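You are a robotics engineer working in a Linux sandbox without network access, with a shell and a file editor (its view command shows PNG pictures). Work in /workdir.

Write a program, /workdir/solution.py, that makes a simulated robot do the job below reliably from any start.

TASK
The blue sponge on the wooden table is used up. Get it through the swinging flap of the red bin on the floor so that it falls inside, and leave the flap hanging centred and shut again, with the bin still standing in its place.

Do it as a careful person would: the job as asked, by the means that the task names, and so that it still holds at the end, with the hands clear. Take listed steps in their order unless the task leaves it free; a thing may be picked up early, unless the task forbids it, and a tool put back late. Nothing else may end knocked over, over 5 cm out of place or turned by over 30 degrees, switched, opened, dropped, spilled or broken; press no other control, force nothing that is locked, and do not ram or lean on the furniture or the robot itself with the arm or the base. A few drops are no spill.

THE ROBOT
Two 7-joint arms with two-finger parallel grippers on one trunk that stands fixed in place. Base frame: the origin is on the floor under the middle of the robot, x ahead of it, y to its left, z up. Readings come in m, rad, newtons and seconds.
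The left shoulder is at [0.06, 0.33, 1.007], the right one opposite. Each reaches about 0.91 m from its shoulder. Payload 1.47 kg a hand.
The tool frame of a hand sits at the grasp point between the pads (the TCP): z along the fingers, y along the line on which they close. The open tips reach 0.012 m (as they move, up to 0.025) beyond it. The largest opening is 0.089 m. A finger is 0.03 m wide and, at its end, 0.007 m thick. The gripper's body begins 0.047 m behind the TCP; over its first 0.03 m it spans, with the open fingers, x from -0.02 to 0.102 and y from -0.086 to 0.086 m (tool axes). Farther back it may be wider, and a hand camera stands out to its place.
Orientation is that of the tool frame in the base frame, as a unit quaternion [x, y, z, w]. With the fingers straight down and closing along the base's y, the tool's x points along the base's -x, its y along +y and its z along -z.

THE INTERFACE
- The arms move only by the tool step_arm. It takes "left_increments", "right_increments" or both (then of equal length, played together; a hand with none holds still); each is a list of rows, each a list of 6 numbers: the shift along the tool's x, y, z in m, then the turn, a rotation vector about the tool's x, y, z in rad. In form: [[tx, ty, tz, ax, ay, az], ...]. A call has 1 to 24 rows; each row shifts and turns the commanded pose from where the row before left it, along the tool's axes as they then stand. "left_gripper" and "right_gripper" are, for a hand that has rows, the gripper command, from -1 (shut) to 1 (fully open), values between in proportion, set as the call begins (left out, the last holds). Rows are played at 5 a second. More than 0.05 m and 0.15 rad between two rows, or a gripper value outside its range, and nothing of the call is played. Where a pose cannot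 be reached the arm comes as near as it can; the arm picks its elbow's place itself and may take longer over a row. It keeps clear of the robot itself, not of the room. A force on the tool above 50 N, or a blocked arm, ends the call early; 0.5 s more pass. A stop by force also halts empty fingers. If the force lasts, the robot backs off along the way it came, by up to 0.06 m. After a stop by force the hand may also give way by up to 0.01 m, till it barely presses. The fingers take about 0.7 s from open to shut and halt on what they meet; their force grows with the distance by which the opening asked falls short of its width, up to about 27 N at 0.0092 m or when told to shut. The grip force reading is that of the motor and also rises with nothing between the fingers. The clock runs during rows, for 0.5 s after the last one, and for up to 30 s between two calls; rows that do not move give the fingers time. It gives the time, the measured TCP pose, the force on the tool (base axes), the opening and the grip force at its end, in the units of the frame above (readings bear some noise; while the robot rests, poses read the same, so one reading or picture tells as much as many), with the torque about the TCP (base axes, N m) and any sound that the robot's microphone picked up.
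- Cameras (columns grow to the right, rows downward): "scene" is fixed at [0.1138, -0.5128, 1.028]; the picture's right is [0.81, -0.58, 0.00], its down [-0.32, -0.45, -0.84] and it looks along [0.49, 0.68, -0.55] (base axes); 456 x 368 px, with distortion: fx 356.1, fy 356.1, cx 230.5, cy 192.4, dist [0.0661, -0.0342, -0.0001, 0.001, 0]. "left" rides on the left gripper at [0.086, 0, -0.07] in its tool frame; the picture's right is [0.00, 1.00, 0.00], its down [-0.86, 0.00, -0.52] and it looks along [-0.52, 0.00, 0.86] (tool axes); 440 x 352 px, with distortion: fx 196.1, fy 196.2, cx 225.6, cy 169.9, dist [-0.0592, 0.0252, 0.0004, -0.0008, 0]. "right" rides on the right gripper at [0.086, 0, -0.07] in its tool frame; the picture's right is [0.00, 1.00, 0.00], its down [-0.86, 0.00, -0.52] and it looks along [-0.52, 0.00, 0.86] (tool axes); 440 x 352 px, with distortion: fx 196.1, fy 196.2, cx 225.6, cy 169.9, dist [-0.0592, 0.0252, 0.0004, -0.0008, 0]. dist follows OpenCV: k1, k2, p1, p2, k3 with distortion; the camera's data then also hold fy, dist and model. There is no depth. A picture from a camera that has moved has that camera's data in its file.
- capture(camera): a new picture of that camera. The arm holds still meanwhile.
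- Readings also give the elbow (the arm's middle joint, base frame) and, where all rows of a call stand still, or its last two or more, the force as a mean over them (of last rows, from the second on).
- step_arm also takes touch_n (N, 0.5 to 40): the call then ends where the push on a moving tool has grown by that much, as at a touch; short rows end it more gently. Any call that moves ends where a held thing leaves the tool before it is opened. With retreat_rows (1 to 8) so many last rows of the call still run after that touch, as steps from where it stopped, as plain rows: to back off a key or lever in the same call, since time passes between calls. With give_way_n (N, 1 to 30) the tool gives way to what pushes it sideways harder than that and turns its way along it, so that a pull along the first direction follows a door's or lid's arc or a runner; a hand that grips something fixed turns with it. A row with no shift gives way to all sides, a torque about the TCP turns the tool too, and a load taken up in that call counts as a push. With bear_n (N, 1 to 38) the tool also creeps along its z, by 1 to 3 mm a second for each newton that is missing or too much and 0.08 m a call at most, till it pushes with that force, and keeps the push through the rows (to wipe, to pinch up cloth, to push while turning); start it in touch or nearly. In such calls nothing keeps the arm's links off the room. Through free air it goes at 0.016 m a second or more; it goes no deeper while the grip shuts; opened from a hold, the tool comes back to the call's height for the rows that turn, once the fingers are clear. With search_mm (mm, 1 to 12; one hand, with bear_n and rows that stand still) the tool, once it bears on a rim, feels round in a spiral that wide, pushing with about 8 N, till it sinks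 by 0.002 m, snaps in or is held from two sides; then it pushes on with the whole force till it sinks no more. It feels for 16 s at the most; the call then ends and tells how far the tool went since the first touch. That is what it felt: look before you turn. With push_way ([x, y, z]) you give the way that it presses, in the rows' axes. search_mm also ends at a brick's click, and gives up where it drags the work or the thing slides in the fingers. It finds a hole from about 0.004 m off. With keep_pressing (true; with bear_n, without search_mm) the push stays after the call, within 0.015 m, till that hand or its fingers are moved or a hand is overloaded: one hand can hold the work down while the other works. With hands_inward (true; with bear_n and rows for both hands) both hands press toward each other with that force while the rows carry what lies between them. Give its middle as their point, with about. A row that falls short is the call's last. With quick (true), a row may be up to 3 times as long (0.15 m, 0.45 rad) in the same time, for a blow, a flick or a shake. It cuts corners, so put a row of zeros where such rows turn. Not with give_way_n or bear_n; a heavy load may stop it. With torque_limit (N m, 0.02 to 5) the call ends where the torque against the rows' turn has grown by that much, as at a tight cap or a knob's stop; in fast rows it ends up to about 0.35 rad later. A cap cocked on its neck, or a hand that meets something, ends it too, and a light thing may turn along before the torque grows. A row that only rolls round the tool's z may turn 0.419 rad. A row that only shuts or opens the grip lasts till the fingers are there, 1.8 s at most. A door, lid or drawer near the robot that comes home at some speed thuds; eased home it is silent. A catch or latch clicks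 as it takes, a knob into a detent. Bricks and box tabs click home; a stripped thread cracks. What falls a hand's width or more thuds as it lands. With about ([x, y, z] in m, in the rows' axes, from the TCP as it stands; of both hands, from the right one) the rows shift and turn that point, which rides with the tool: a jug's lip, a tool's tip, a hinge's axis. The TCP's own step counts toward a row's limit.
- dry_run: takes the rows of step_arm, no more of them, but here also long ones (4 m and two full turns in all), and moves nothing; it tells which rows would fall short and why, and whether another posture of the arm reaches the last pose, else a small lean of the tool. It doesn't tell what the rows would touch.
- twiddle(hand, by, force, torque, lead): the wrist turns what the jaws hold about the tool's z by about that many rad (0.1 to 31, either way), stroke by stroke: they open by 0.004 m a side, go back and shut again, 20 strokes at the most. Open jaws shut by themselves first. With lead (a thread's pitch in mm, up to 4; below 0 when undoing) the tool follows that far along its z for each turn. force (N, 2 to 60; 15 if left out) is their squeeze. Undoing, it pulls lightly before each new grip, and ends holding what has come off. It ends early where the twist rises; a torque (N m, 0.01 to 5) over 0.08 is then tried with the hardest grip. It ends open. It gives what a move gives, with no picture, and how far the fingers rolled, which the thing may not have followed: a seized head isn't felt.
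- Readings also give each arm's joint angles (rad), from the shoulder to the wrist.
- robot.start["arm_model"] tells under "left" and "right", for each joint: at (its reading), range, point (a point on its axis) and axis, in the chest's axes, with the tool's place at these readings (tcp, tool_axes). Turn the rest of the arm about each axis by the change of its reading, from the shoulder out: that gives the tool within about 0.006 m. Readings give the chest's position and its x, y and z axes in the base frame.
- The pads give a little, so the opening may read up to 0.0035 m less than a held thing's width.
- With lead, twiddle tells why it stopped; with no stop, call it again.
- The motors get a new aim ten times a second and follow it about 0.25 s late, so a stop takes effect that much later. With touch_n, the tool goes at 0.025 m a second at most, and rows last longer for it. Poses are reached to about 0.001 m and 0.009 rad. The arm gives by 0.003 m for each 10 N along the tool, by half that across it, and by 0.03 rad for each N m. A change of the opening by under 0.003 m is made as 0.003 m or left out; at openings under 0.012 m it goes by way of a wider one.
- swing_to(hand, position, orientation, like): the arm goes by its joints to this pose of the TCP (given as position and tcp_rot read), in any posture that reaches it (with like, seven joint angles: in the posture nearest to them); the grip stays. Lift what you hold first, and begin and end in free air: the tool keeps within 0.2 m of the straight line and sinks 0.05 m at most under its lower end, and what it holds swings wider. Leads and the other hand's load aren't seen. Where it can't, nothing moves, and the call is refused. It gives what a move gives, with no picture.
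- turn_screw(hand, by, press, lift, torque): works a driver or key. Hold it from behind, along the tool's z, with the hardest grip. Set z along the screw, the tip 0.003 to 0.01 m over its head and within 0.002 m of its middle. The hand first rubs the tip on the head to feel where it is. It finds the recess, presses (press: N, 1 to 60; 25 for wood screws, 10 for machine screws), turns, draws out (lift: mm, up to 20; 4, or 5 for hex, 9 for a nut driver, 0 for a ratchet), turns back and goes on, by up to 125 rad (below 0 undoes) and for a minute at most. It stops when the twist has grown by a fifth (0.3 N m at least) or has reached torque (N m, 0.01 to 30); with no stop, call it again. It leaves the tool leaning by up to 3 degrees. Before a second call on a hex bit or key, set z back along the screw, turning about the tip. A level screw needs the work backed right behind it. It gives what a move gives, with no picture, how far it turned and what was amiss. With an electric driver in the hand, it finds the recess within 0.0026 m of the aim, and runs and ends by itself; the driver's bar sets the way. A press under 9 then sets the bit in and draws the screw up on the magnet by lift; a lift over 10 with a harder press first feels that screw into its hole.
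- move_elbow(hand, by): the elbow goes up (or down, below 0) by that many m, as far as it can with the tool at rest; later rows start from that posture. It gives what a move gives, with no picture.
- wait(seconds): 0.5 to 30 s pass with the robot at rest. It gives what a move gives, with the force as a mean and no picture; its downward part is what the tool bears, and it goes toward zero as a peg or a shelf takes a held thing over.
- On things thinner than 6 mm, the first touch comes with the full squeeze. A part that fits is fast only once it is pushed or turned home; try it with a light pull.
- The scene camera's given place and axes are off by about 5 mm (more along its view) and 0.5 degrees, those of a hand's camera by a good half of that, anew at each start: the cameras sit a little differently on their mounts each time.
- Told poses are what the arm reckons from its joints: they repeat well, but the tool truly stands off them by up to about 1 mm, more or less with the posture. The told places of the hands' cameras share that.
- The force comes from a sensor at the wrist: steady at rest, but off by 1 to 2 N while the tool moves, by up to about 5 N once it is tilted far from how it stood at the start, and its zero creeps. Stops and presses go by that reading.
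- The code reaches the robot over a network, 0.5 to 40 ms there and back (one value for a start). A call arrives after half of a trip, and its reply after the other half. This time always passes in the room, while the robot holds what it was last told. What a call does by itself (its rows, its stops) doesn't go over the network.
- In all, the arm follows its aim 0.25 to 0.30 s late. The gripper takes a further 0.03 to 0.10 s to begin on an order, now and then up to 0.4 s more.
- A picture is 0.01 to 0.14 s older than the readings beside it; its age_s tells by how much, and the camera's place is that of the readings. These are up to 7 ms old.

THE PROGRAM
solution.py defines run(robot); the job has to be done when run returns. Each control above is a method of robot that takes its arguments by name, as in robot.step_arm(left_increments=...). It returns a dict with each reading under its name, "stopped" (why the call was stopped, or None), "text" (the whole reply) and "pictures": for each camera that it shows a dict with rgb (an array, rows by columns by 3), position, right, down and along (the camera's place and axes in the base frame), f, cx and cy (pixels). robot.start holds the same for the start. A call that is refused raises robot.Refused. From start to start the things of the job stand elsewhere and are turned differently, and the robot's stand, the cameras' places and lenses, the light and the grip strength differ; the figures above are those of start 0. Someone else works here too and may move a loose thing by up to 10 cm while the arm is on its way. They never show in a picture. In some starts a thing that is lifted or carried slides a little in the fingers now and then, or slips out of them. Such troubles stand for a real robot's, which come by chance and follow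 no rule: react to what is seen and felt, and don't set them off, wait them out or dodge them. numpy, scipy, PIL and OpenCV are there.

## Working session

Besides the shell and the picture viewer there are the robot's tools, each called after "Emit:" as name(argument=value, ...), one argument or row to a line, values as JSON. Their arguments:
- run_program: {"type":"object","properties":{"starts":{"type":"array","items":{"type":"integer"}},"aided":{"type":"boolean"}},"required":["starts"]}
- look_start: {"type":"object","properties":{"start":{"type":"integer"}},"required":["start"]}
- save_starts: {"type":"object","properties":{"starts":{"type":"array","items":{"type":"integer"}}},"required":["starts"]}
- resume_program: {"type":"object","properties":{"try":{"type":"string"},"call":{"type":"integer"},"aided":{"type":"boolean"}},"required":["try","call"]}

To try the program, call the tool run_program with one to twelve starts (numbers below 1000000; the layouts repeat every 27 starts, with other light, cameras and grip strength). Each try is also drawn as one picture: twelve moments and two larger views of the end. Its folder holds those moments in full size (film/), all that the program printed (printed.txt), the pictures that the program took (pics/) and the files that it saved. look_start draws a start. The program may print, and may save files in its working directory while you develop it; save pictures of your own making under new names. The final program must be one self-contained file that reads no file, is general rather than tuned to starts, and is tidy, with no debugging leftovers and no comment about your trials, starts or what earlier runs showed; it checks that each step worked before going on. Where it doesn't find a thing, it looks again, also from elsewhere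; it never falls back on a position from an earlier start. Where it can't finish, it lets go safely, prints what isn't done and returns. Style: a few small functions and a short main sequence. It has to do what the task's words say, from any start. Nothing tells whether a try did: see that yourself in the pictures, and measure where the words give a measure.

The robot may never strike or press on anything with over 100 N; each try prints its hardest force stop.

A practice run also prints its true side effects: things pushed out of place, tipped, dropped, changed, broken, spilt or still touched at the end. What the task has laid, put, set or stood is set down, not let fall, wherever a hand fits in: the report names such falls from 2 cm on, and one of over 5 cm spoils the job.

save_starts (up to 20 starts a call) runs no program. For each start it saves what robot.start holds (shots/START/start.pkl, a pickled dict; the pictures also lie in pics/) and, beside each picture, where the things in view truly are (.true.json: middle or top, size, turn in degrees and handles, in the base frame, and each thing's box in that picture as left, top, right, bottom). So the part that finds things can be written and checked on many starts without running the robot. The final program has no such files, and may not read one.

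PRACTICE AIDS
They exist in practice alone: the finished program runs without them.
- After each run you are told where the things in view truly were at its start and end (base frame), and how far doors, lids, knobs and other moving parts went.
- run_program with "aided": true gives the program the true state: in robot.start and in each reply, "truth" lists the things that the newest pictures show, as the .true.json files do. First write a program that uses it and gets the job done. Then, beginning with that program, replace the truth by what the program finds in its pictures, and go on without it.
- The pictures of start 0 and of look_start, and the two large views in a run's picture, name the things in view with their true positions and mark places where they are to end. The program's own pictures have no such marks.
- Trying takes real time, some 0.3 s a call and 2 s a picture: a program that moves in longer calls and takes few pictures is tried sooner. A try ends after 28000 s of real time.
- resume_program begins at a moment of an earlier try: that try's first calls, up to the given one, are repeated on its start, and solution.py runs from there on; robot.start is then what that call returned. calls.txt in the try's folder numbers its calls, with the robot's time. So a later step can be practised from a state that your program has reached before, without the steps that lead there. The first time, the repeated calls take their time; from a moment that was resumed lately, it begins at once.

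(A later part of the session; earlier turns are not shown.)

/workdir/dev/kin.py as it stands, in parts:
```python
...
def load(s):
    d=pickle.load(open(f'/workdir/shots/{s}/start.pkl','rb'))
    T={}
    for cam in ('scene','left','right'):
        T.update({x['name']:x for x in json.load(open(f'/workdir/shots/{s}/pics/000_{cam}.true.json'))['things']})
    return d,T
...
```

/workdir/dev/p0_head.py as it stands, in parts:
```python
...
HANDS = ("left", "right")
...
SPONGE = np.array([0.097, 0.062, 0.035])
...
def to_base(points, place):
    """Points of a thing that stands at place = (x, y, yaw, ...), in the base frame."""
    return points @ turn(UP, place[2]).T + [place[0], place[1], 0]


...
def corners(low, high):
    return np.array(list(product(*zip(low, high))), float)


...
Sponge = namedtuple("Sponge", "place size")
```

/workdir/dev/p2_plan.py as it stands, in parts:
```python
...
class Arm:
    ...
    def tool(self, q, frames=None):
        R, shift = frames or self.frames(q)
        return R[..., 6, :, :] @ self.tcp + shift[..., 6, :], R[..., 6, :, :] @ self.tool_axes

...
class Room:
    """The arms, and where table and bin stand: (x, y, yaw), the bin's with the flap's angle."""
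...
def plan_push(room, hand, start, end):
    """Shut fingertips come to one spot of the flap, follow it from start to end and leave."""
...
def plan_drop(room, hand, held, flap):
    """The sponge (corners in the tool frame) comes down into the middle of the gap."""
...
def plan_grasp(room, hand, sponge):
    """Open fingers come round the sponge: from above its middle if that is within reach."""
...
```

```bash
cd /workdir/dev; for f in kin.py geo.py base.py fit.py t4.py tp.py t8.py showlog.py mont.py; do echo "=== $f"; cat $f; done
```

```text
=== kin.py
import pickle,json,numpy as np
from scipy.spatial.transform import Rotation as Rot
from scipy.optimize import minimize
def load(s):
    d=pickle.load(open(f'/workdir/shots/{s}/start.pkl','rb'))
    T={}
    for cam in ('scene','left','right'):
        T.update({x['name']:x for x in json.load(open(f'/workdir/shots/{s}/pics/000_{cam}.true.json'))['things']})
    return d,T
def fk(m,q,chest):
    R=np.eye(3);p=np.zeros(3);pts=[]
    for i in range(7):
        a=np.array(m['axis'][i]);a=a/np.linalg.norm(a);c=np.array(m['point'][i])
        pts.append(R@c+p+chest)
        Ri=Rot.from_rotvec(a*(q[i]-m['at'][i])).as_matrix()
        p=p+R@(c-Ri@c);R=R@Ri
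    return R@np.array(m['tcp'])+p+chest,R@np.array(m['tool_axes']).T,pts
if __name__=='__main__':
    np.set_printoptions(precision=4,suppress=True)
    d,T=load(0)
    for h in ('left','right'):
        m=d['arm_model'][h];ch=np.array(d['chest position'])
        p,R,pts=fk(m,np.zeros(7),ch);print(h,p,R,np.array(pts))
        r=minimize(lambda q:-np.linalg.norm(fk(m,q,ch)[0]-pts[0]),m['at']);print(r.fun,r.x)
        for s in (1,2,20,24):
            d2,_=load(s)
            p,R,_=fk(m,d2[h+'_joint angles'],ch);print(p-d2[h+'_position'],Rot.from_matrix(R).as_quat())
    for s in range(27):
        d,T=load(s);b=T['oily rag bin'];c=np.array(b['centre']);c[2]=.45
        sp=np.array(T['sponge']['centre'])
        L=np.array([.06,.33,1.007]);Rr=L*[1,-1,1]
        print(s,'bin',c[:2],b['yaw'],'L %.3f R %.3f'%(np.linalg.norm(c-L),np.linalg.norm(c-Rr)),'sponge',sp[:2],'L %.3f R %.3f'%(np.linalg.norm(sp-L),np.linalg.norm(sp-Rr)))
=== geo.py
import numpy as np,cv2,sys
sys.path.insert(0,'/workdir/dev')
from kin import load
from mont import mont
np.set_printoptions(precision=4,suppress=True,linewidth=200)
def Kd(p): return np.array([[p['f'],0,p['cx']],[0,p['fy'],p['cy']],[0,0,1.]]),np.array(p['dist'],float)
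def CR(p): return np.array([p['right'],p['down'],p['along']])
def ray(p,uv):
    K,D=Kd(p);n=cv2.undistortPoints(np.array(uv,float).reshape(-1,1,2),K,D).reshape(-1,2)
    return np.c_[n,np.ones(len(n))]@CR(p)
def onz(p,uv,z):
    r=ray(p,uv);return p['position']+r*((z-p['position'][2])/r[:,2])[:,None]
def proj(p,X):
    K,D=Kd(p);c=(np.array(X,float).reshape(-1,3)-p['position'])@CR(p).T
    return cv2.projectPoints(c,np.zeros(3),np.zeros(3),K,D)[0].reshape(-1,2)
def tri(obs):
    A=np.zeros((3,3));b=np.zeros(3)
    for p,uv in obs:
        r=ray(p,uv)[0];r/=np.linalg.norm(r);M=np.eye(3)-np.outer(r,r);A+=M;b+=M@p['position']
    X=np.linalg.solve(A,b);return X,[np.round(np.linalg.norm(proj(p,X)[0]-uv),1) for p,uv in obs]
def sc(s): return load(s)[0]['pictures']['scene']
def draw(p,lines,z=2,col=(0,255,255),gain=1):
    im=cv2.resize(np.clip(p['rgb']*float(gain),0,255).astype(np.uint8),None,fx=z,fy=z,interpolation=cv2.INTER_CUBIC)
    for L in lines:
        L=np.array(L,float)
        L=np.vstack([np.linspace(a,b,8) for a,b in zip(L[:-1],L[1:])])
        c=(L-p['position'])@CR(p).T
        ok=(c[:,2]>.02)&(np.hypot(c[:,0],c[:,1])<1.6*c[:,2])
        uv=(proj(p,L)+.5)*z-.5
        for i in range(len(L)-1):
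            if ok[i] and ok[i+1]: cv2.line(im,tuple((uv[i]*16).astype(int)),tuple((uv[i+1]*16).astype(int)),col,1,cv2.LINE_AA,4)
    return im
def boxl(x0,x1,y0,y1,z0,z1):
    r=lambda z:[[x0,y0,z],[x1,y0,z],[x1,y1,z],[x0,y1,z],[x0,y0,z]]
    return [r(z0),r(z1)]+[[[x,y,z0],[x,y,z1]] for x in(x0,x1) for y in(y0,y1)]
def circ(x,y,z,r): t=np.linspace(0,2*np.pi,25);return [np.c_[x+r*np.cos(t),y+r*np.sin(t),z+0*t]]
import pickle
from scipy.spatial.transform import Rotation as Rot
def ortho(p,o,ex,ey,xr,yr,res,gain=1.,step=.02):
    xs=np.arange(xr[0],xr[1],res);ys=np.arange(yr[1],yr[0],-res)
    X=o+xs[None,:,None]*np.array(ex)+ys[:,None,None]*np.array(ey)
    uv=proj(p,X).reshape(len(ys),len(xs),2).astype(np.float32)
    im=cv2.remap(np.clip(p['rgb']*float(gain),0,255).astype(np.uint8),uv[...,0],uv[...,1],cv2.INTER_CUBIC)
    for x in np.arange(np.ceil(xr[0]/step)*step,xr[1],step):
        for y in np.arange(np.ceil(yr[0]/step)*step,yr[1],step):
            cv2.circle(im,(int(round((x-xr[0])/res)),int(round((yr[1]-y)/res))),1,(0,255,255),-1)
        cv2.putText(im,'%d'%round(x*1000),(int((x-xr[0])/res)-10,10),0,.33,(255,255,0),1)
    for y in np.arange(np.ceil(yr[0]/step)*step,yr[1],step): cv2.putText(im,'%d'%round(y*1000),(0,int((yr[1]-y)/res)+4),0,.33,(255,255,0),1)
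    return im
def log(r): return pickle.load(open(f'/workdir/runs/{r}/log.pkl','rb'))
=== base.py
import numpy as np, cv2, pickle
from scipy.spatial.transform import Rotation as Rot
np.set_printoptions(precision=4,suppress=True,linewidth=200)
class B:
    def __init__(s,robot):
        s.r=robot; s.last=robot.start; s.log=[]
    def pose(s,h):
        return np.array(s.last[h+'_position']),Rot.from_quat(s.last[h+'_tcp_rot']).as_matrix()
    def rows(s,h,p,R,step=0.04,turn=0.12):
        p0,R0=s.pose(h); p=np.array(p,float)
        rv=Rot.from_matrix(R0.T@R).as_rotvec()
        n=max(1,int(np.ceil(max(np.linalg.norm(p-p0)/step,np.linalg.norm(rv)/turn))))
        return [list((R0@Rot.from_rotvec(rv*k/n).as_matrix()).T@(p-p0)/n)+list(rv/n) for k in range(n)]
    def move(s,h,p,R=None,grip=None,step=0.04,**kw):
        if R is None: R=s.pose(h)[1]
        rows=s.rows(h,p,R,step)
        while rows:
            a={h+'_increments':rows[:24]}; rows=rows[24:]
            if grip is not None: a[h+'_gripper']=grip
            s.last=s.r.step_arm(**a,**kw)
            if s.last['stopped']: print('STOPPED',s.last['stopped']); break
        e=np.linalg.norm(s.pose(h)[0]-p)
        if e>0.004: print('short',h,e,s.last['text'][-300:])
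        return s.last
    def grip(s,h,g):
        s.last=s.r.step_arm(**{h+'_increments':[[0]*6]*4,h+'_gripper':g}); return s.last
    def cap(s,c,tag=''):
        r=s.r.capture(camera=c); s.log.append((tag,c,r['pictures'][c],r.get('truth'),{k:v for k,v in s.last.items() if k!='pictures'})); return r
    def save(s): pickle.dump(s.log,open('log.pkl','wb'))
def toolR(z,y):
    z=np.array(z,float);z/=np.linalg.norm(z);y=np.array(y,float);y=y-z*(y@z);y/=np.linalg.norm(y)
    return np.column_stack([np.cross(y,z),y,z])
def campose(eye,target,right):
    a=np.array(target,float)-eye;a/=np.linalg.norm(a);r=np.array(right,float);r-=a*(r@a);r/=np.linalg.norm(r);d=np.cross(a,r)
    R=np.column_stack([r,d,a])@np.array([[0,1,0],[-.856,0,-.517],[-.517,0,.856]])
    R=Rot.from_matrix(R).as_matrix()
    return np.array(eye)-R@[.086,0,-.07],R
def thing(r,name):
    t=r.get('truth'); t=t['things'] if isinstance(t,dict) else t
    for x in t or []:
        if name==x['name']: return x
class Arm:
    def __init__(s,robot,h):
        s.m=robot.start['arm_model'][h]; s.ch=np.array(robot.start['chest position'])
        s.ax=np.array(s.m['axis']);s.ax/=np.linalg.norm(s.ax,axis=1)[:,None]
        s.pt=np.array(s.m['point'])+s.ch; s.rg=np.array(s.m['range']); s.at=np.array(s.m['at'])
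        s.K=[np.cross(np.eye(3),a) for a in s.ax]
    def fk(s,q):
        R=np.eye(3);p=np.zeros(3);P=[];A=[]
        for i in range(7):
            P.append(R@s.pt[i]+p);A.append(R@s.ax[i]);t=q[i]-s.at[i];K=s.K[i]
            Ri=np.eye(3)+np.sin(t)*K+(1-np.cos(t))*K@K
            p=p+R@(s.pt[i]-Ri@s.pt[i]);R=R@Ri
        return R@(s.m['tcp']+s.ch)+p,R@np.array(s.m['tool_axes']).T,np.array(P),np.array(A)
    def ik(s,p,R,q,n=100):
        q=np.array(q,float)
        for k in range(n):
            p0,R0,P,A=s.fk(q)
            e=np.r_[p-p0,0.3*Rot.from_matrix(R@R0.T).as_rotvec()]
            if np.linalg.norm(e)<2e-4: break
            J=np.vstack([np.cross(A,p0-P).T,0.3*A.T])
            d=J.T@np.linalg.solve(J@J.T+2e-4*np.eye(6),e)
            q=np.clip(q+d*min(1,0.3/np.abs(d).max()),s.rg[:,0]+.05,s.rg[:,1]-.05)
        return q,np.linalg.norm(e)
def swing(b,h,p,R,like=None):
    a=Arm(b.r,h)
    if like is None:
        hd=np.arctan2(p[1]-a.pt[0][1],p[0]-a.pt[0][0])*np.sign(a.ax[0][2])
        best=[]
        for j7 in (-2,0,2):
            q,e=a.ik(np.array(p),R,[hd,1.0,0,1.6,0,0.3,j7]); best.append((e>1e-3,np.abs(q[[2,4]]).sum(),q))
        like=min(best,key=lambda t:t[:2])[2]
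    b.last=b.r.swing_to(hand=h,position=list(map(float,p)),orientation=list(Rot.from_matrix(R).as_quat()),like=list(map(float,like)))
    print('swing',h,np.array(like),np.array(b.last[h+'_joint angles']),b.last['stopped'])
def U(v): return v/np.linalg.norm(v)
def planar(b,h,p,R):
    S=np.array([.06,.33 if h=='left' else -.33,1.007]);z=R[:,2];m=U(np.cross(p-S,z));x0=np.cross(z,m)
    W=p-.247*z-.076*x0;D=np.linalg.norm(W-S);l1,l2=.2977,.3512;w=U(W-S)
    be=np.arccos(np.clip((D*D-l1*l1-l2*l2)/2/l1/l2,-1,1));ga=np.arctan2(l2*np.sin(be),l1+l2*np.cos(be))
    g=Rot.from_rotvec(-m*(ga+.1773)).apply(w);E=S+l1*Rot.from_rotvec(-m*ga).apply(w)
    j1=np.arctan2(g[1],g[0]);j2=np.arccos(g[2])
    if g[:2]@w[:2]<0: j1=np.arctan2(-g[1],-g[0]);j2=-j2
    y=np.array([-np.sin(j1),np.cos(j1),0]);j3=np.arctan2(np.cross(y,m)@g,y@m);j4=be+.3995
    f=Rot.from_rotvec(m*j4).apply(g);j6=np.arctan2(np.cross(f,z)@m,f@z);j7=np.arctan2(np.cross(x0,R[:,0])@z,x0@R[:,0])
    k=-1 if h=='left' else 1
    return np.array([k*j1,j2,k*j3,j4,0,j6,k*j7]),E,W
def coneR(h,p,delta,psi,roll):
    S=np.array([.06,.33 if h=='left' else -.33,1.007]);d=U(np.array(p)-S);m=Rot.from_rotvec(d*np.radians(psi)).apply(U(np.cross([0,0,1],d)))
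    z=Rot.from_rotvec(m*np.radians(delta)).apply(d)
    return np.column_stack([np.cross(z,m),-m,z])@Rot.from_rotvec([0,0,np.radians(roll)]).as_matrix()
def cmp(b,h,tag=''):
    p,R=b.pose(h);q,E,W=planar(b,h,p,R);qr=np.array(b.last[h+'_joint angles']);P=Arm(b.r,h).fk(qr)[2]
    print(tag,'plan',np.round(q,2),'real',np.round(qr,2),'dE %.3f dW %.3f'%(np.linalg.norm(P[3]-E),np.linalg.norm(P[4]-W)))
=== fit.py
from geo import *
from scipy.optimize import least_squares
from scipy.ndimage import map_coordinates
class View:
    def __init__(s,p):
        s.K,D=Kd(p); s.rgb=cv2.undistort(p['rgb'],s.K,D).astype(np.float32); s.C=CR(p); s.o=np.array(p['position'])
    def proj(s,X,e=np.zeros(6)):
        c=((X-s.o)@s.C.T-e[:3])@Rot.from_rotvec(e[3:]).as_matrix()
        c=c@s.K.T; return c[...,:2]/np.maximum(c[...,2:],1e-3)
def outline(v,parts,e,gap=3):
    V=np.vstack(parts);P=v.proj(V,e);Z=(V-v.o)@v.C[2];off=np.cumsum([0]+[len(p) for p in parts])
    H=[o+cv2.convexHull(P[o:o+len(p)].astype(np.float32),returnPoints=False)[:,0] for o,p in zip(off,parts)]
    A=np.concatenate(H);Bn=np.concatenate([np.roll(h,-1) for h in H])
    n=np.clip(np.linalg.norm(P[A]-P[Bn],axis=1)//gap,1,300).astype(int)
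    t=np.concatenate([(np.arange(k)+.5)/k for k in n]);A=np.repeat(A,n);Bn=np.repeat(Bn,n)
    t=t*Z[A]/(t*Z[A]+(1-t)*Z[Bn])
    d=P[Bn]-P[A];N=np.c_[d[:,1],-d[:,0]]/np.maximum(np.linalg.norm(d,axis=1),1e-9)[:,None]
    p=v.proj(V[A]*(1-t[:,None])+V[Bn]*t[:,None],e)
    h,w=v.rgb.shape[:2];ok=(p[:,0]>3)&(p[:,0]<w-4)&(p[:,1]>3)&(p[:,1]<h-4)
    for hh in H:
        dd=np.roll(P[hh],-1,0)-P[hh];NN=np.c_[dd[:,1],-dd[:,0]]
        ok&=((p+.3*N)@NN.T-(P[hh]*NN).sum(1)).max(1)>0
    return A[ok],Bn[ok],t[ok],p[ok],N[ok]
def edges(ch,p,N,reach,thr):
    s=np.arange(-reach-1,reach+1.1,.5);q=p[:,None]+s[None,:,None]*N[:,None]
    pr=map_coordinates(ch,[q[...,1],q[...,0]],order=1,mode='nearest')
    g=pr[:,:-4]-pr[:,4:];s=s[2:-2]
    k=np.clip(g.argmax(1),1,len(s)-2);i=np.arange(len(p));a,b,c=g[i,k-1],g[i,k],g[i,k+1]
    ok=(b>thr)&(b>=a)&(b>=c)
    return p+N*(s[k]+.25*(a-c)/np.minimum(a-2*b+c,-1e-6))[:,None],ok
def rrect(a,b,r,z,n=5):
    t=np.linspace(0,np.pi/2,n);q=np.c_[a-r+r*np.cos(t),b-r+r*np.sin(t)]
    return np.array([[x*i,y*j,z] for i in(1,-1) for j in(1,-1) for x,y in q])
=== t4.py
from fit import *
L=log('006_start16')[:12]+log('004_start0')[:4]
P0=dict(b0u=.115,b0v=.085,b0r=.025,b1u=.14,b1v=.11,b1r=.03,s0u=.152,s0v=.122,s0z=.385,s1u=.152,s1v=.12,s1z=.417,sr=.03,
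  au0=.13,au1=.152,aut=.15,av=.117,az=.417,atop=.497,a4=0,a6=0,fu=.125,fv=.105,ftop=.009,fedge=-.065,f4=0,f6=0)
keys=list(P0)
def prof(v,top,bot,k4,k6,n=25):
    s=np.linspace(-1,1,n);return s*v,top+(bot-top)*(s**2+k4*(s**4-s**2)+k6*(s**6-s**2))
def parts(P,th):
    body=np.vstack([rrect(P['b0u'],P['b0v'],P['b0r'],0),rrect(P['b1u'],P['b1v'],P['b1r'],.39)])
    sk=np.vstack([rrect(P['s0u'],P['s0v'],P['sr'],P['s0z']),rrect(P['s1u'],P['s1v'],P['sr'],P['s1z'])])
    v,w=prof(P['av'],P['atop'],P['az'],P['a4'],P['a6']);f=(w-P['az'])/(P['atop']-P['az'])
    ar=np.vstack([np.c_[v*0+P['au0'],v,w],np.c_[P['au1']+(P['aut']-P['au1'])*f,v,w]])
    v,w=prof(P['fv'],P['ftop'],P['fedge'],P['f4'],P['f6'])
    fl=np.vstack([np.c_[v*0+u,v,w] for u in(P['fu'],-P['fu'])])@Rot.from_rotvec([th,0,0]).as_matrix().T+[0,0,.484]
    return [body,sk,ar,ar*[-1,1,1],fl]
V=[View(l[2]) for l in L];TH=[np.radians([t['now'] for t in l[3] if 'flap' in t['name']][0]) for l in L]
def world(x,k):
    P=dict(zip(keys,x));g=int(k>=12);e=x[len(keys)+6*g:len(keys)+6*g+6]
    c,yaw=(([.426,.028,0],0),([.532,.026,0],np.radians(175.3)+x[-1]))[g]
    R=Rot.from_rotvec([0,0,yaw]).as_matrix()
    return [p@R.T+c for p in parts(P,TH[k])],e
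x0=np.r_[list(P0.values()),np.zeros(13)];x=x0.copy()
sig=np.r_[[1. if k[1] in'46' else .02 for k in keys],[.003]*3,[.005]*3,[.003]*3,[.005]*3,.01]
CH=[cv2.GaussianBlur(v.rgb[...,0]-v.rgb[...,1],(0,0),.6) for v in V]
for reach in (8,6,4,3,2,2):
    D=[]
    for k,v in enumerate(V):
        pa,e=world(x,k);A,B,t,p,N=outline(v,pa,e);m,ok=edges(CH[k],p,N,reach,6);D.append((A[ok],B[ok],t[ok,None],m[ok],N[ok]))
    def res(x):
        r=[]
        for k,(A,B,t,m,N) in enumerate(D):
            pa,e=world(x,k);W=np.vstack(pa);r.append(((V[k].proj(W[A]*(1-t)+W[B]*t,e)-m)*N).sum(1))
        return np.concatenate(r+[(x-x0)/sig*.5])
    o=least_squares(res,x,loss='cauchy',f_scale=reach/5,x_scale=sig,max_nfev=8);x=o.x;print(reach,len(o.fun),np.median(np.abs(o.fun)))
print({k:round(float(a),4) for k,a in zip(keys,x)},x[len(keys):])
pickle.dump(dict(zip(keys,x)),open('binP.pkl','wb'))
ims=[]
for k in (0,2,3,5,6,8,9,11):
    pa,e=world(x,k);A,B,t,p,N=outline(V[k],pa,e)
    im=cv2.resize(np.clip(V[k].rgb*1.3,0,255).astype(np.uint8),None,fx=1.5,fy=1.5,interpolation=cv2.INTER_CUBIC)
    for q in p: im[int((q[1]+.5)*1.5),int((q[0]+.5)*1.5)]=(0,255,255)
    for q in V[k].proj(pa[4],e):
        if 0<q[0]<439 and 0<q[1]<351: cv2.circle(im,(int((q[0]+.5)*1.5),int((q[1]+.5)*1.5)),1,(255,255,0),-1)
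    ims.append(im[20:480,150:590])
mont(ims,4,'v.png')
=== tp.py
import time,sys
from kin import load
exec(open('p0_head.py').read()+open('p2_plan.py').read())
np.set_printoptions(precision=3,suppress=True,linewidth=200)
SH={'left':np.array([.06,.33,1.007]),'right':np.array([.06,-.33,1.007])}
def truth(s):
    d,T=load(s);sp=T['sponge'];c=np.array(sp['corners']);e=c[1]-c[0];y=np.arctan2(e[1],e[0]);y=np.round(y/(np.pi/4))*np.pi/4
    t=to_base(np.array([-.21,-.13,0]),[*sp['centre'][:2],y]);b=T['oily rag bin']
    return np.array([t[0],t[1],y]),np.array([*b['centre'][:2],np.radians(b['yaw']),0]),np.array([*sp['centre'][:2],y+np.pi/2])
def desc(R): return 'p%.0f'%np.degrees(np.arcsin(-R[2,2]))
if __name__=='__main__':
  held=corners([-.0485,-.031,-.008],[.0485,.031,.027])
  for s in range(27):
    t,b,sp=truth(s);room=Room(SH,t,b);t0=time.time()
    for a in (1,-1):
        a=a*np.radians(59)
        o=plan_push(room,0,a);c=plan_push(room,a,0);d=plan_drop(room,'left',held,a)
        f=lambda o:'%s %s u%4.0f m%4.0f l%3.0f'%(o[1][0],desc(o[2]),o[3]*1e3,o[5]*1e3,o[6]*1e3)
        print('%2d %2d'%(s,np.sign(a)),'| open',f(o),'| shut',f(c),'| drop %s m%3.0f play%3.0f u%3.0f z%3.0f'%(desc(d[2]),d[3]*1e3,d[4]*1e3,d[5]*1e3,d[6]*1e3),'%.1f'%(time.time()-t0))
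=== t8.py
from geo import *
exec(open('p0_head.py').read()+open('p2_plan.py').read())
def over(p,st,start,z=1.3):
    im=cv2.resize(p['rgb'],None,fx=z,fy=z)
    for h in HANDS:
        c,r=Arm(start,h).balls(np.array(st[h+'_joint angles']),st[h+'_grip_width'])
        dep=(c-p['position'])@p['along'];uv=proj(p,c)
        for u,d,rr,cc in zip(uv,dep,r,c):
            if d>.15 and np.linalg.norm(cc-p['position'])<1.6*d: cv2.circle(im,tuple((u*z).astype(int)),int(rr*p['f']/d*z),(255,0,255) if h=='left' else (0,0,255),1,cv2.LINE_AA)
    return im
ims=[];d25=load(25)[0]
L=log('007_start25')
for k in (4,5,15): ims.append(over(L[k][2],L[k][4],d25))
for s in (2,11,24): d=load(s)[0];ims.append(over(d['pictures']['scene'],d,d))
mont(ims,3,'v.png')
=== showlog.py
import sys,pickle,cv2
sys.path.insert(0,'/workdir/dev')
from mont import mont
L=pickle.load(open(sys.argv[1]+'/log.pkl','rb'))
idx=eval(sys.argv[2]) if len(sys.argv)>2 else range(len(L))
cols=int(sys.argv[3]) if len(sys.argv)>3 else 3
sc=float(sys.argv[4]) if len(sys.argv)>4 else 1
ims=[]
for k in idx:
    i=L[k][2]['rgb'].copy(); cv2.putText(i,f'{k} {L[k][0]}',(5,15),0,0.5,(255,255,0),1); ims.append(i)
mont(ims,cols,'/workdir/dev/v.png',sc)
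=== mont.py
import pickle,numpy as np,cv2,sys
def mont(ims,cols,path,scale=1):
    h=max(i.shape[0] for i in ims); w=max(i.shape[1] for i in ims)
    rows=(len(ims)+cols-1)//cols
    M=np.zeros((rows*h,cols*w,3),np.uint8)
    for k,i in enumerate(ims):
        M[k//cols*h:k//cols*h+i.shape[0],k%cols*w:k%cols*w+i.shape[1]]=i
    if scale!=1: M=cv2.resize(M,None,fx=scale,fy=scale,interpolation=cv2.INTER_AREA if scale<1 else cv2.INTER_CUBIC)
    cv2.imwrite(path,M[:,:,::-1])
if __name__=='__main__':
  for g in range(3):
    ims=[]
    for s in range(g*9,g*9+9):
        d=pickle.load(open(f'shots/{s}/start.pkl','rb'))
        i=d['pictures']['scene']['rgb'].copy(); cv2.putText(i,str(s),(5,20),0,0.7,(255,255,0),2); ims.append(i)
    mont(ims,3,f'dev/scene{g}.png')
```

View /workdir/dev/scene0.png

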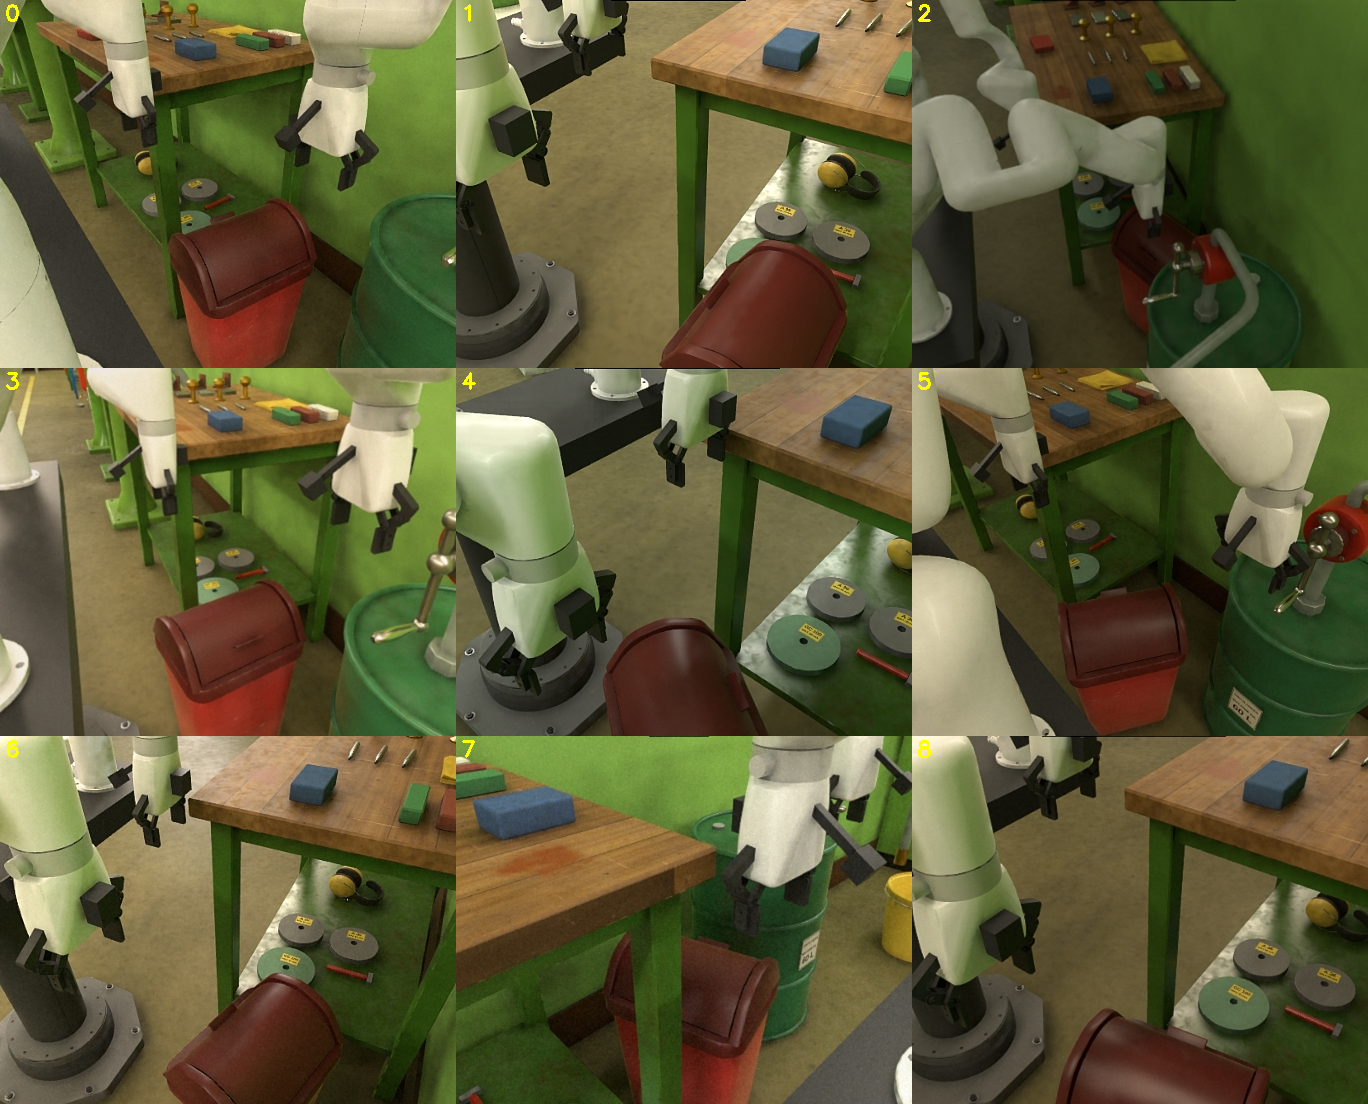

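```bash
cd /workdir/dev; ls ../runs ../runs/*; cat ../shots/0/pics/000_scene.true.json | head -80; python3 -c "
from kin import *
d,T=load(0)
print(d.keys()); print(d['arm_model']['left']['range']); print({k:(v if k!='rgb' else None) for k,v in d['pictures']['left'].items()})"
```

```text
../runs:
002_start1
004_start0
005_start0
006_start16
007_start25
008_start25

../runs/002_start1:
pics

../runs/004_start0:
calls.txt
film
film.png
log.pkl
pics
printed.txt
solution.py

../runs/005_start0:
calls.txt
film
film.png
log.pkl
pics
printed.txt
solution.py

../runs/006_start16:
calls.txt
film
film.png
log.pkl
pics
printed.txt
solution.py

../runs/007_start25:
calls.txt
film
film.png
log.pkl
pics
printed.txt
solution.py

../runs/008_start25:
calls.txt
film
film.png
log.pkl
pics
printed.txt
solution.py
{"time_s": 0.0, "things": [{"name": "sponge", "centre": [0.6, 0.32, 0.838], "corners": [[0.569, 0.272, 0.842], [0.631, 0.272, 0.844], [0.631, 0.368, 0.842], [0.569, 0.368, 0.844]], "top_z": 0.855, "box": [174, 37, 216, 62]}, {"name": "oily rag bin", "centre": [0.532, 0.026, 0.249], "size": [0.32, 0.26, 0.497], "yaw": 175.0, "tilt": 0, "foot_top_z": [0.0, 0.497], "box": [166, 198, 318, 386]}, {"name": "drum pump crank", "centre": [0.629, -0.4, 0.789], "handles": [[0.564, -0.4, 0.698]], "moves": "turns", "axis": [1.0, 0.0, 0.0], "pivot": [0.614, -0.4, 0.8], "now": 0.0, "shut_open": [0.0, 360.0], "box": [441, 234, 469, 268]}, {"name": "oily rag bin flap", "centre": [0.532, 0.028, 0.456], "handles": [[0.54, 0.12, 0.451]], "moves": "turns", "axis": [-1.0, 0.08, 0.0], "pivot": [0.532, 0.026, 0.484], "now": 0.0, "shut_open": [0.0, -62.0], "box": [184, 203, 308, 302]}]}dict_keys(['stopped', 'text', 'clock', 'left_position', 'left_tcp_rot', 'left_ft_force', 'left_ft_torque', 'left_grip_width',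 'left_grasp_force', 'left_joint angles', 'left_elbow', 'right_position', 'right_tcp_rot', 'right_ft_force', 'right_ft_torque', 'right_grip_width', 'right_grasp_force', 'right_joint angles', 'right_elbow', 'chest position', 'chest axes', 'pictures', 'arm_model'])
[[-3.05433, 3.05433], [-2.02458, 2.05949], [-3.05433, 3.05433], [-0.05236, 3.15905], [-3.05433, 3.05433], [-1.65806, 3.10669], [-3.05433, 3.05433]]
{'position': array([0.2734, 0.1561, 0.8011]), 'right': array([ 1.9e-03,  1.0e+00, -1.0e-04]), 'down': array([ 0.8555, -0.0016,  0.5179]), 'along': array([ 0.5179, -0.0012, -0.8554]), 'f': 196.1, 'cx': 225.6, 'cy': 169.9, 'fy': 196.2, 'dist': array([-0.0592,  0.0252,  0.0004, -0.0008,  0.    ]), 'model': 'radial', 'age_s': 0.033, 'rgb': None}
```

```bash
cd /workdir/dev; cat > tp.py <<'EOF'
import time,sys,os
os.environ['OMP_NUM_THREADS']='1';os.environ['OPENBLAS_NUM_THREADS']='1'
from kin import load
exec(open('/workdir/dev/p0_head.py').read()+open('/workdir/dev/p2_plan.py').read())
np.set_printoptions(precision=3,suppress=True,linewidth=200)
def truth(s):
    d,T=load(s);sp=T['sponge'];c=np.array(sp['corners']);e=c[1]-c[0];y=np.arctan2(e[1],e[0]);y=np.round(y/(np.pi/4))*np.pi/4
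    t=to_base(np.array([-.21,-.13,0]),[*sp['centre'][:2],y]);b=T['oily rag bin']
    return d,np.array([t[0],t[1],y]),np.array([*b['centre'][:2],np.radians(b['yaw']),0]),np.array([*sp['centre'][:2],y+np.pi/2])
held=corners([-.0485,-.031,-.008],[.0485,.031,.027])
def pitch(room,p,i): return np.degrees(np.arcsin(-room.arms[p.hand].tool(p.path[i])[1][2,2]))
def one(s):
    d,t,b,sp=truth(s);room=Room(d,t,b);t0=time.time();out=[]
    g=[plan_grasp(room,h,Sponge(sp,SPONGE)) for h in HANDS]
    f=lambda ps,i:' '.join('%s%6.1f p%2.0f'%(p.hand[0],p.score,pitch(room,p,i)) for p in ps)
    out.append('%2d bin %s table %s grasp %s %.1f'%(s,b[:3],t,f(g,-1),time.time()-t0))
    for a in (1,-1):
        a=a*np.radians(59);t0=time.time()
        o=[plan_push(room,h,0,a) for h in HANDS];c=[plan_push(room,h,a,0) for h in HANDS];dr=[plan_drop(room,h,held,a) for h in HANDS]
        out.append('   %2d | open %s | shut %s | drop %s | %.1f'%(np.sign(a),f(o,4),f(c,4),f(dr,-1),time.time()-t0))
    return '\n'.join(out)
if __name__=='__main__':
    from multiprocessing import Pool
    with Pool(2) as P:
        for o in P.imap(one,eval(sys.argv[1]) if len(sys.argv)>1 else range(27)): print(o,flush=True)
EOF
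time python3 tp.py
```

```text
 0 bin [0.532 0.026 3.054] table [0.39 0.19 0.  ] grasp l  -4.3 pnan r  -6.3 p32 1.9
    1 | open l  -4.1 p63 r  -4.7 p76 | shut l  -3.4 p64 r  -3.4 p62 | drop l  -4.5 p71 r  -4.4 p59 | 7.7
   -1 | open l  -3.8 p64 r  -3.6 p67 | shut l  -3.4 p65 r  -3.4 p75 | drop l  -4.4 p64 r  -4.3 p52 | 7.6
 1 bin [ 0.743  0.068 -1.623] table [0.44 0.19 0.  ] grasp l  -4.3 pnan r  -9.5 p30 1.8
    1 | open l  -5.6 p31 r  -5.1 p64 | shut l  -7.2 p35 r  -6.3 p53 | drop l  -4.3 p31 r  -4.5 p30 | 8.1
   -1 | open l -43.9 p65 r -48.6 p56 | shut l  -3.6 p48 r  -3.6 p70 | drop l -38.1 p14 r -48.6 p40 | 7.8
 2 bin [ 0.729 -0.013 -1.1  ] table [0.39 0.19 0.  ] grasp l  -4.3 pnan r  -6.3 p32 1.7
    1 | open l  -4.3 p53 r  -5.0 p66 | shut l  -4.6 p60 r  -7.0 p50 | drop l  -4.4 p57 r  -4.7 p46 | 7.3
   -1 | open l  -7.0 p71 r -53.3 p39 | shut l  -3.4 p57 r  -3.5 p71 | drop l  -5.6 p21 r -39.6 p43 | 7.4
 3 bin [ 0.475 -0.012  0.157] table [0.39 0.19 0.  ] grasp l  -4.3 pnan r  -6.3 p32 1.7
    1 | open l  -3.8 p65 r  -3.5 p64 | shut l  -3.4 p76 r  -3.4 p58 | drop l  -4.4 p58 r  -4.4 p78 | 7.5
   -1 | open l  -4.1 p79 r  -3.9 p60 | shut l  -3.4 p75 r  -3.4 p73 | drop l  -4.6 p82 r  -4.4 p68 | 7.6
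 4 bin [ 0.56  -0.036  2.548] table [0.39 0.19 0.  ] grasp l  -4.3 pnan r  -6.3 p32 1.8
    1 | open l  -4.1 p70 r  -4.4 p81 | shut l  -3.4 p72 r  -3.4 p70 | drop l  -4.4 p68 r  -4.5 p61 | 7.5
   -1 | open l  -3.7 p65 r  -3.5 p53 | shut l  -3.4 p77 r  -3.4 p70 | drop l  -4.3 p59 r  -4.3 p54 | 7.7
 5 bin [ 0.442 -0.057  2.653] table [0.39 0.19 0.  ] grasp l  -4.3 pnan r  -6.3 p33 1.7
    1 | open l  -3.7 p67 r  -3.8 p63 | shut l  -3.4 p67 r  -3.4 p63 | drop l  -4.4 p74 r  -4.3 p56 | 7.8
   -1 | open l  -3.7 p64 r  -3.4 p50 | shut l  -3.4 p63 r  -3.4 p65 | drop l  -4.4 p71 r  -4.5 p75 | 7.8
 6 bin [ 0.636 -0.018 -1.85 ] table [0.39 0.19 0.  ] grasp l  -4.3 pnan r  -6.3 p32 1.8
    1 | open l  -3.9 p50 r  -3.6 p47 | shut l  -4.3 p64 r  -3.5 p79 | drop l  -4.4 p18 r  -4.0 p30 | 7.8
   -1 | open l  -6.3 p74 r  -4.8 p74 | shut l  -3.4 p68 r  -3.4 p70 | drop l  -5.4 p51 r  -4.7 p63 | 7.7
 7 bin [0.594 0.076 0.297] table [0.39 0.24 0.  ] grasp l  -4.3 pnan r  -9.3 p30 1.8
    1 | open l  -4.0 p66 r  -3.9 p59 | shut l  -3.4 p67 r  -3.4 p65 | drop l  -4.3 p46 r  -4.3 p60 | 7.9
   -1 | open l  -4.1 p71 r  -4.6 p75 | shut l  -3.4 p66 r  -3.4 p69 | drop l  -4.3 p44 r  -4.3 p55 | 7.8
 8 bin [ 0.674 -0.011 -2.985] table [0.44 0.19 0.  ] grasp l  -4.3 pnan r  -9.5 p30 1.7
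    1 | open l  -4.2 p67 r  -4.6 p74 | shut l  -3.5 p72 r  -3.4 p63 | drop l  -4.3 p53 r  -4.4 p53 | 7.8
   -1 | open l  -5.2 p80 r  -4.1 p55 | shut l  -3.4 p65 r  -3.4 p68 | drop l  -4.9 p56 r  -4.3 p59 | 7.9
 9 bin [ 0.698 -0.054 -2.688] table [0.39 0.19 0.  ] grasp l  -4.3 pnan r  -6.3 p32 1.8
    1 | open l  -4.3 p53 r  -4.2 p70 | shut l  -4.5 p62 r  -3.7 p65 | drop l  -4.5 p53 r  -4.3 p60 | 8.0
   -1 | open l  -7.4 p67 r  -5.3 p72 | shut l  -3.4 p59 r  -3.4 p75 | drop l  -6.1 p44 r  -5.4 p42 | 7.8
10 bin [0.546 0.037 0.576] table [0.39 0.19 0.  ] grasp l  -4.3 pnan r  -6.3 p32 1.9
    1 | open l  -4.2 p70 r  -3.7 p59 | shut l  -3.4 p81 r  -3.4 p63 | drop l  -4.5 p78 r  -4.3 p58 | 8.0
   -1 | open l  -4.4 p66 r  -3.9 p47 | shut l  -3.4 p62 r  -3.4 p71 | drop l  -4.3 p47 r  -4.3 p56 | 7.8
11 bin [ 0.548 -0.003 -2.635] table [0.44 0.24 0.  ] grasp l  -4.3 pnan r -13.0 p27 1.8
    1 | open l  -3.6 p64 r  -3.6 p57 | shut l  -3.4 p77 r  -3.4 p63 | drop l  -4.3 p60 r  -4.4 p58 | 7.9
   -1 | open l  -4.4 p77 r  -4.0 p62 | shut l  -3.4 p68 r  -3.4 p53 | drop l  -4.4 p72 r  -4.4 p67 | 7.7
12 bin [0.426 0.061 1.134] table [0.44 0.19 0.  ] grasp l  -4.3 pnan r  -9.5 p30 1.8
    1 | open l  -3.8 p69 r  -3.6 p60 | shut l  -3.4 p73 r  -3.4 p80 | drop l  -4.5 p83 r  -4.4 p77 | 7.7
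   -1 | open l  -3.6 p67 r  -3.6 p60 | shut l  -3.4 p73 r  -3.4 p68 | drop l  -4.4 p66 r  -4.4 p68 | 7.8
13 bin [ 0.502  0.096 -0.192] table [0.39 0.24 0.  ] grasp l  -4.3 pnan r  -9.3 p30 1.7
    1 | open l  -3.5 p53 r  -3.5 p56 | shut l  -3.4 p73 r  -3.5 p79 | drop l  -4.4 p78 r  -4.0 p30 | 7.9
   -1 | open l  -4.4 p72 r  -5.2 p71 | shut l  -3.4 p73 r  -3.4 p67 | drop l  -4.7 p72 r  -4.9 p57 | 7.7
14 bin [ 0.539 -0.096  0.855] table [0.44 0.19 0.  ] grasp l  -4.3 pnan r  -9.5 p30 1.8
    1 | open l  -5.7 p78 r  -4.3 p56 | shut l  -3.4 p65 r  -3.4 p70 | drop l  -5.1 p60 r  -4.3 p66 | 7.6
   -1 | open l  -3.7 p54 r  -3.6 p62 | shut l  -3.8 p72 r  -3.4 p70 | drop l  -4.4 p67 r  -4.2 p35 | 7.8
15 bin [ 0.506  0.037 -2.025] table [0.39 0.24 0.  ] grasp l  -4.3 pnan r  -9.3 p30 1.7
    1 | open l  -3.5 p50 r  -3.5 p57 | shut l  -3.4 p72 r  -3.4 p67 | drop l  -4.4 p72 r  -4.4 p65 | 7.5
   -1 | open l  -4.2 p77 r  -3.9 p67 | shut l  -3.4 p74 r  -3.4 p67 | drop l  -4.5 p76 r  -4.4 p64 | 8.0
16 bin [0.426 0.028 0.   ] table [0.44 0.14 0.  ] grasp l  -4.3 pnan r  -6.8 p31 1.8
    1 | open l  -3.5 p56 r  -3.4 p51 | shut l  -3.4 p77 r  -3.4 p64 | drop l  -4.3 p65 r  -3.9 p26 | 8.0
   -1 | open l  -4.0 p69 r  -3.7 p58 | shut l  -3.4 p66 r  -3.4 p71 | drop l  -4.6 p86 r  -4.4 p63 | 8.0
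17 bin [ 0.787  0.037 -0.611] table [0.39 0.19 0.  ] grasp l  -4.3 pnan r  -6.3 p32 1.8
    1 | open l  -5.1 p61 r  -7.1 p52 | shut l  -4.7 p56 r -48.4 p45 | drop l  -4.8 p58 r  -5.3 p55 | 8.0
   -1 | open l  -7.2 p62 r -52.2 p39 | shut l  -3.6 p53 r  -3.8 p66 | drop l  -6.9 p29 r -46.6 p43 | 8.2
18 bin [ 0.62   0.03  -3.107] table [0.39 0.24 0.  ] grasp l  -4.3 pnan r  -9.3 p30 1.9
    1 | open l  -3.8 p67 r  -4.6 p75 | shut l  -3.4 p70 r  -3.4 p73 | drop l  -4.4 p66 r  -4.5 p67 | 8.3
   -1 | open l  -4.2 p63 r  -3.8 p51 | shut l  -3.4 p70 r  -3.4 p64 | drop l  -4.3 p50 r  -4.3 p60 | 7.8
19 bin [ 0.735  0.043 -2.688] table [0.39 0.19 0.  ] grasp l  -4.3 pnan r  -6.3 p32 1.9
    1 | open l  -4.4 p64 r  -5.0 p60 | shut l  -4.0 p65 r  -3.5 p72 | drop l  -4.5 p50 r  -4.7 p51 | 8.4
   -1 | open l  -6.2 p71 r  -4.8 p59 | shut l  -3.4 p58 r  -3.6 p70 | drop l  -5.7 p47 r  -4.6 p55 | 7.9
20 bin [ 0.467  0.006 -2.67 ] table [ 0.693  0.071 -0.785] grasp l -57.4 p36 r -14.3 p28 1.8
    1 | open l  -3.4 p49 r  -3.5 p61 | shut l  -3.4 p74 r  -3.4 p69 | drop l  -3.8 p24 r  -4.4 p75 | 7.7
   -1 | open l  -3.9 p71 r  -3.5 p55 | shut l  -3.4 p63 r  -3.4 p62 | drop l  -4.4 p59 r  -4.4 p69 | 7.8
21 bin [0.38  0.057 1.518] table [0.39 0.24 0.  ] grasp l  -4.3 pnan r  -9.3 p30 1.8
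    1 | open l  -3.6 p64 r  -3.6 p57 | shut l  -3.4 p70 r  -3.4 p65 | drop l  -4.4 p72 r  -4.3 p56 | 7.8
   -1 | open l  -4.0 p75 r  -3.9 p74 | shut l  -3.4 p75 r  -3.4 p68 | drop l  -4.4 p63 r  -4.4 p73 | 7.7
22 bin [ 0.584  0.003 -1.169] table [0.424 0.34  0.785] grasp l  -4.3 pnan r -67.0 p26 1.8
    1 | open l  -3.6 p48 r  -3.6 p56 | shut l  -3.4 p72 r  -3.6 p76 | drop l  -4.1 p33 r  -3.9 p31 | 8.3
   -1 | open l  -4.2 p64 r  -5.1 p83 | shut l  -3.4 p76 r  -3.4 p70 | drop l  -4.3 p50 r  -5.0 p66 | 8.0
23 bin [ 0.494 -0.129 -0.07 ] table [0.44 0.19 0.  ] grasp l  -4.3 pnan r  -9.5 p30 1.8
    1 | open l  -4.4 p72 r  -3.5 p43 | shut l  -3.4 p68 r  -3.4 p68 | drop l  -4.5 p53 r  -4.4 p77 | 7.9
   -1 | open l  -3.6 p66 r  -3.5 p51 | shut l  -3.4 p71 r  -3.4 p67 | drop l  -4.3 p63 r  -4.4 p64 | 7.8
24 bin [0.601 0.236 0.838] table [0.19 0.39 0.  ] grasp l  -4.3 pnan r -11.1 p29 1.8
    1 | open l  -4.0 p61 r  -6.2 p66 | shut l  -3.4 p69 r  -3.7 p66 | drop l  -4.4 p68 r  -5.3 p55 | 7.7
   -1 | open l  -3.7 p71 r  -5.0 p52 | shut l  -3.4 p86 r  -4.0 p52 | drop l  -4.4 p57 r  -5.1 p49 | 8.0
25 bin [0.762 0.001 0.122] table [0.707 0.269 0.785] grasp l  -4.9 p73 r -93.3 p57 1.8
    1 | open l  -6.4 p66 r  -4.5 p57 | shut l  -3.4 p72 r  -3.8 p65 | drop l  -5.9 p46 r  -4.6 p54 | 7.8
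   -1 | open l  -4.4 p62 r  -5.8 p69 | shut l  -4.1 p64 r  -3.5 p70 | drop l  -4.5 p52 r  -5.0 p36 | 8.0
26 bin [ 0.754  0.055 -1.065] table [0.39 0.19 0.  ] grasp l  -4.3 pnan r  -6.3 p33 1.8
    1 | open l  -4.8 p57 r -39.3 p56 | shut l  -5.5 p46 r -47.9 p46 | drop l  -4.4 p29 r  -4.6 p27 | 7.7
   -1 | open l -38.5 p62 r -57.4 p39 | shut l  -3.5 p48 r  -4.0 p63 | drop l  -6.2 p19 r -52.2 p29 | 7.6/workdir/dev/tp.py:11: RuntimeWarning: invalid value encountered in arcsin
  def pitch(room,p,i): return np.degrees(np.arcsin(-room.arms[p.hand].tool(p.path[i])[1][2,2]))
/workdir/dev/tp.py:11: RuntimeWarning: invalid value encountered in arcsin
  def pitch(room,p,i): return np.degrees(np.arcsin(-room.arms[p.hand].tool(p.path[i])[1][2,2]))

real	4m3.626s
user	7m42.064s
sys	0m5.546s
```

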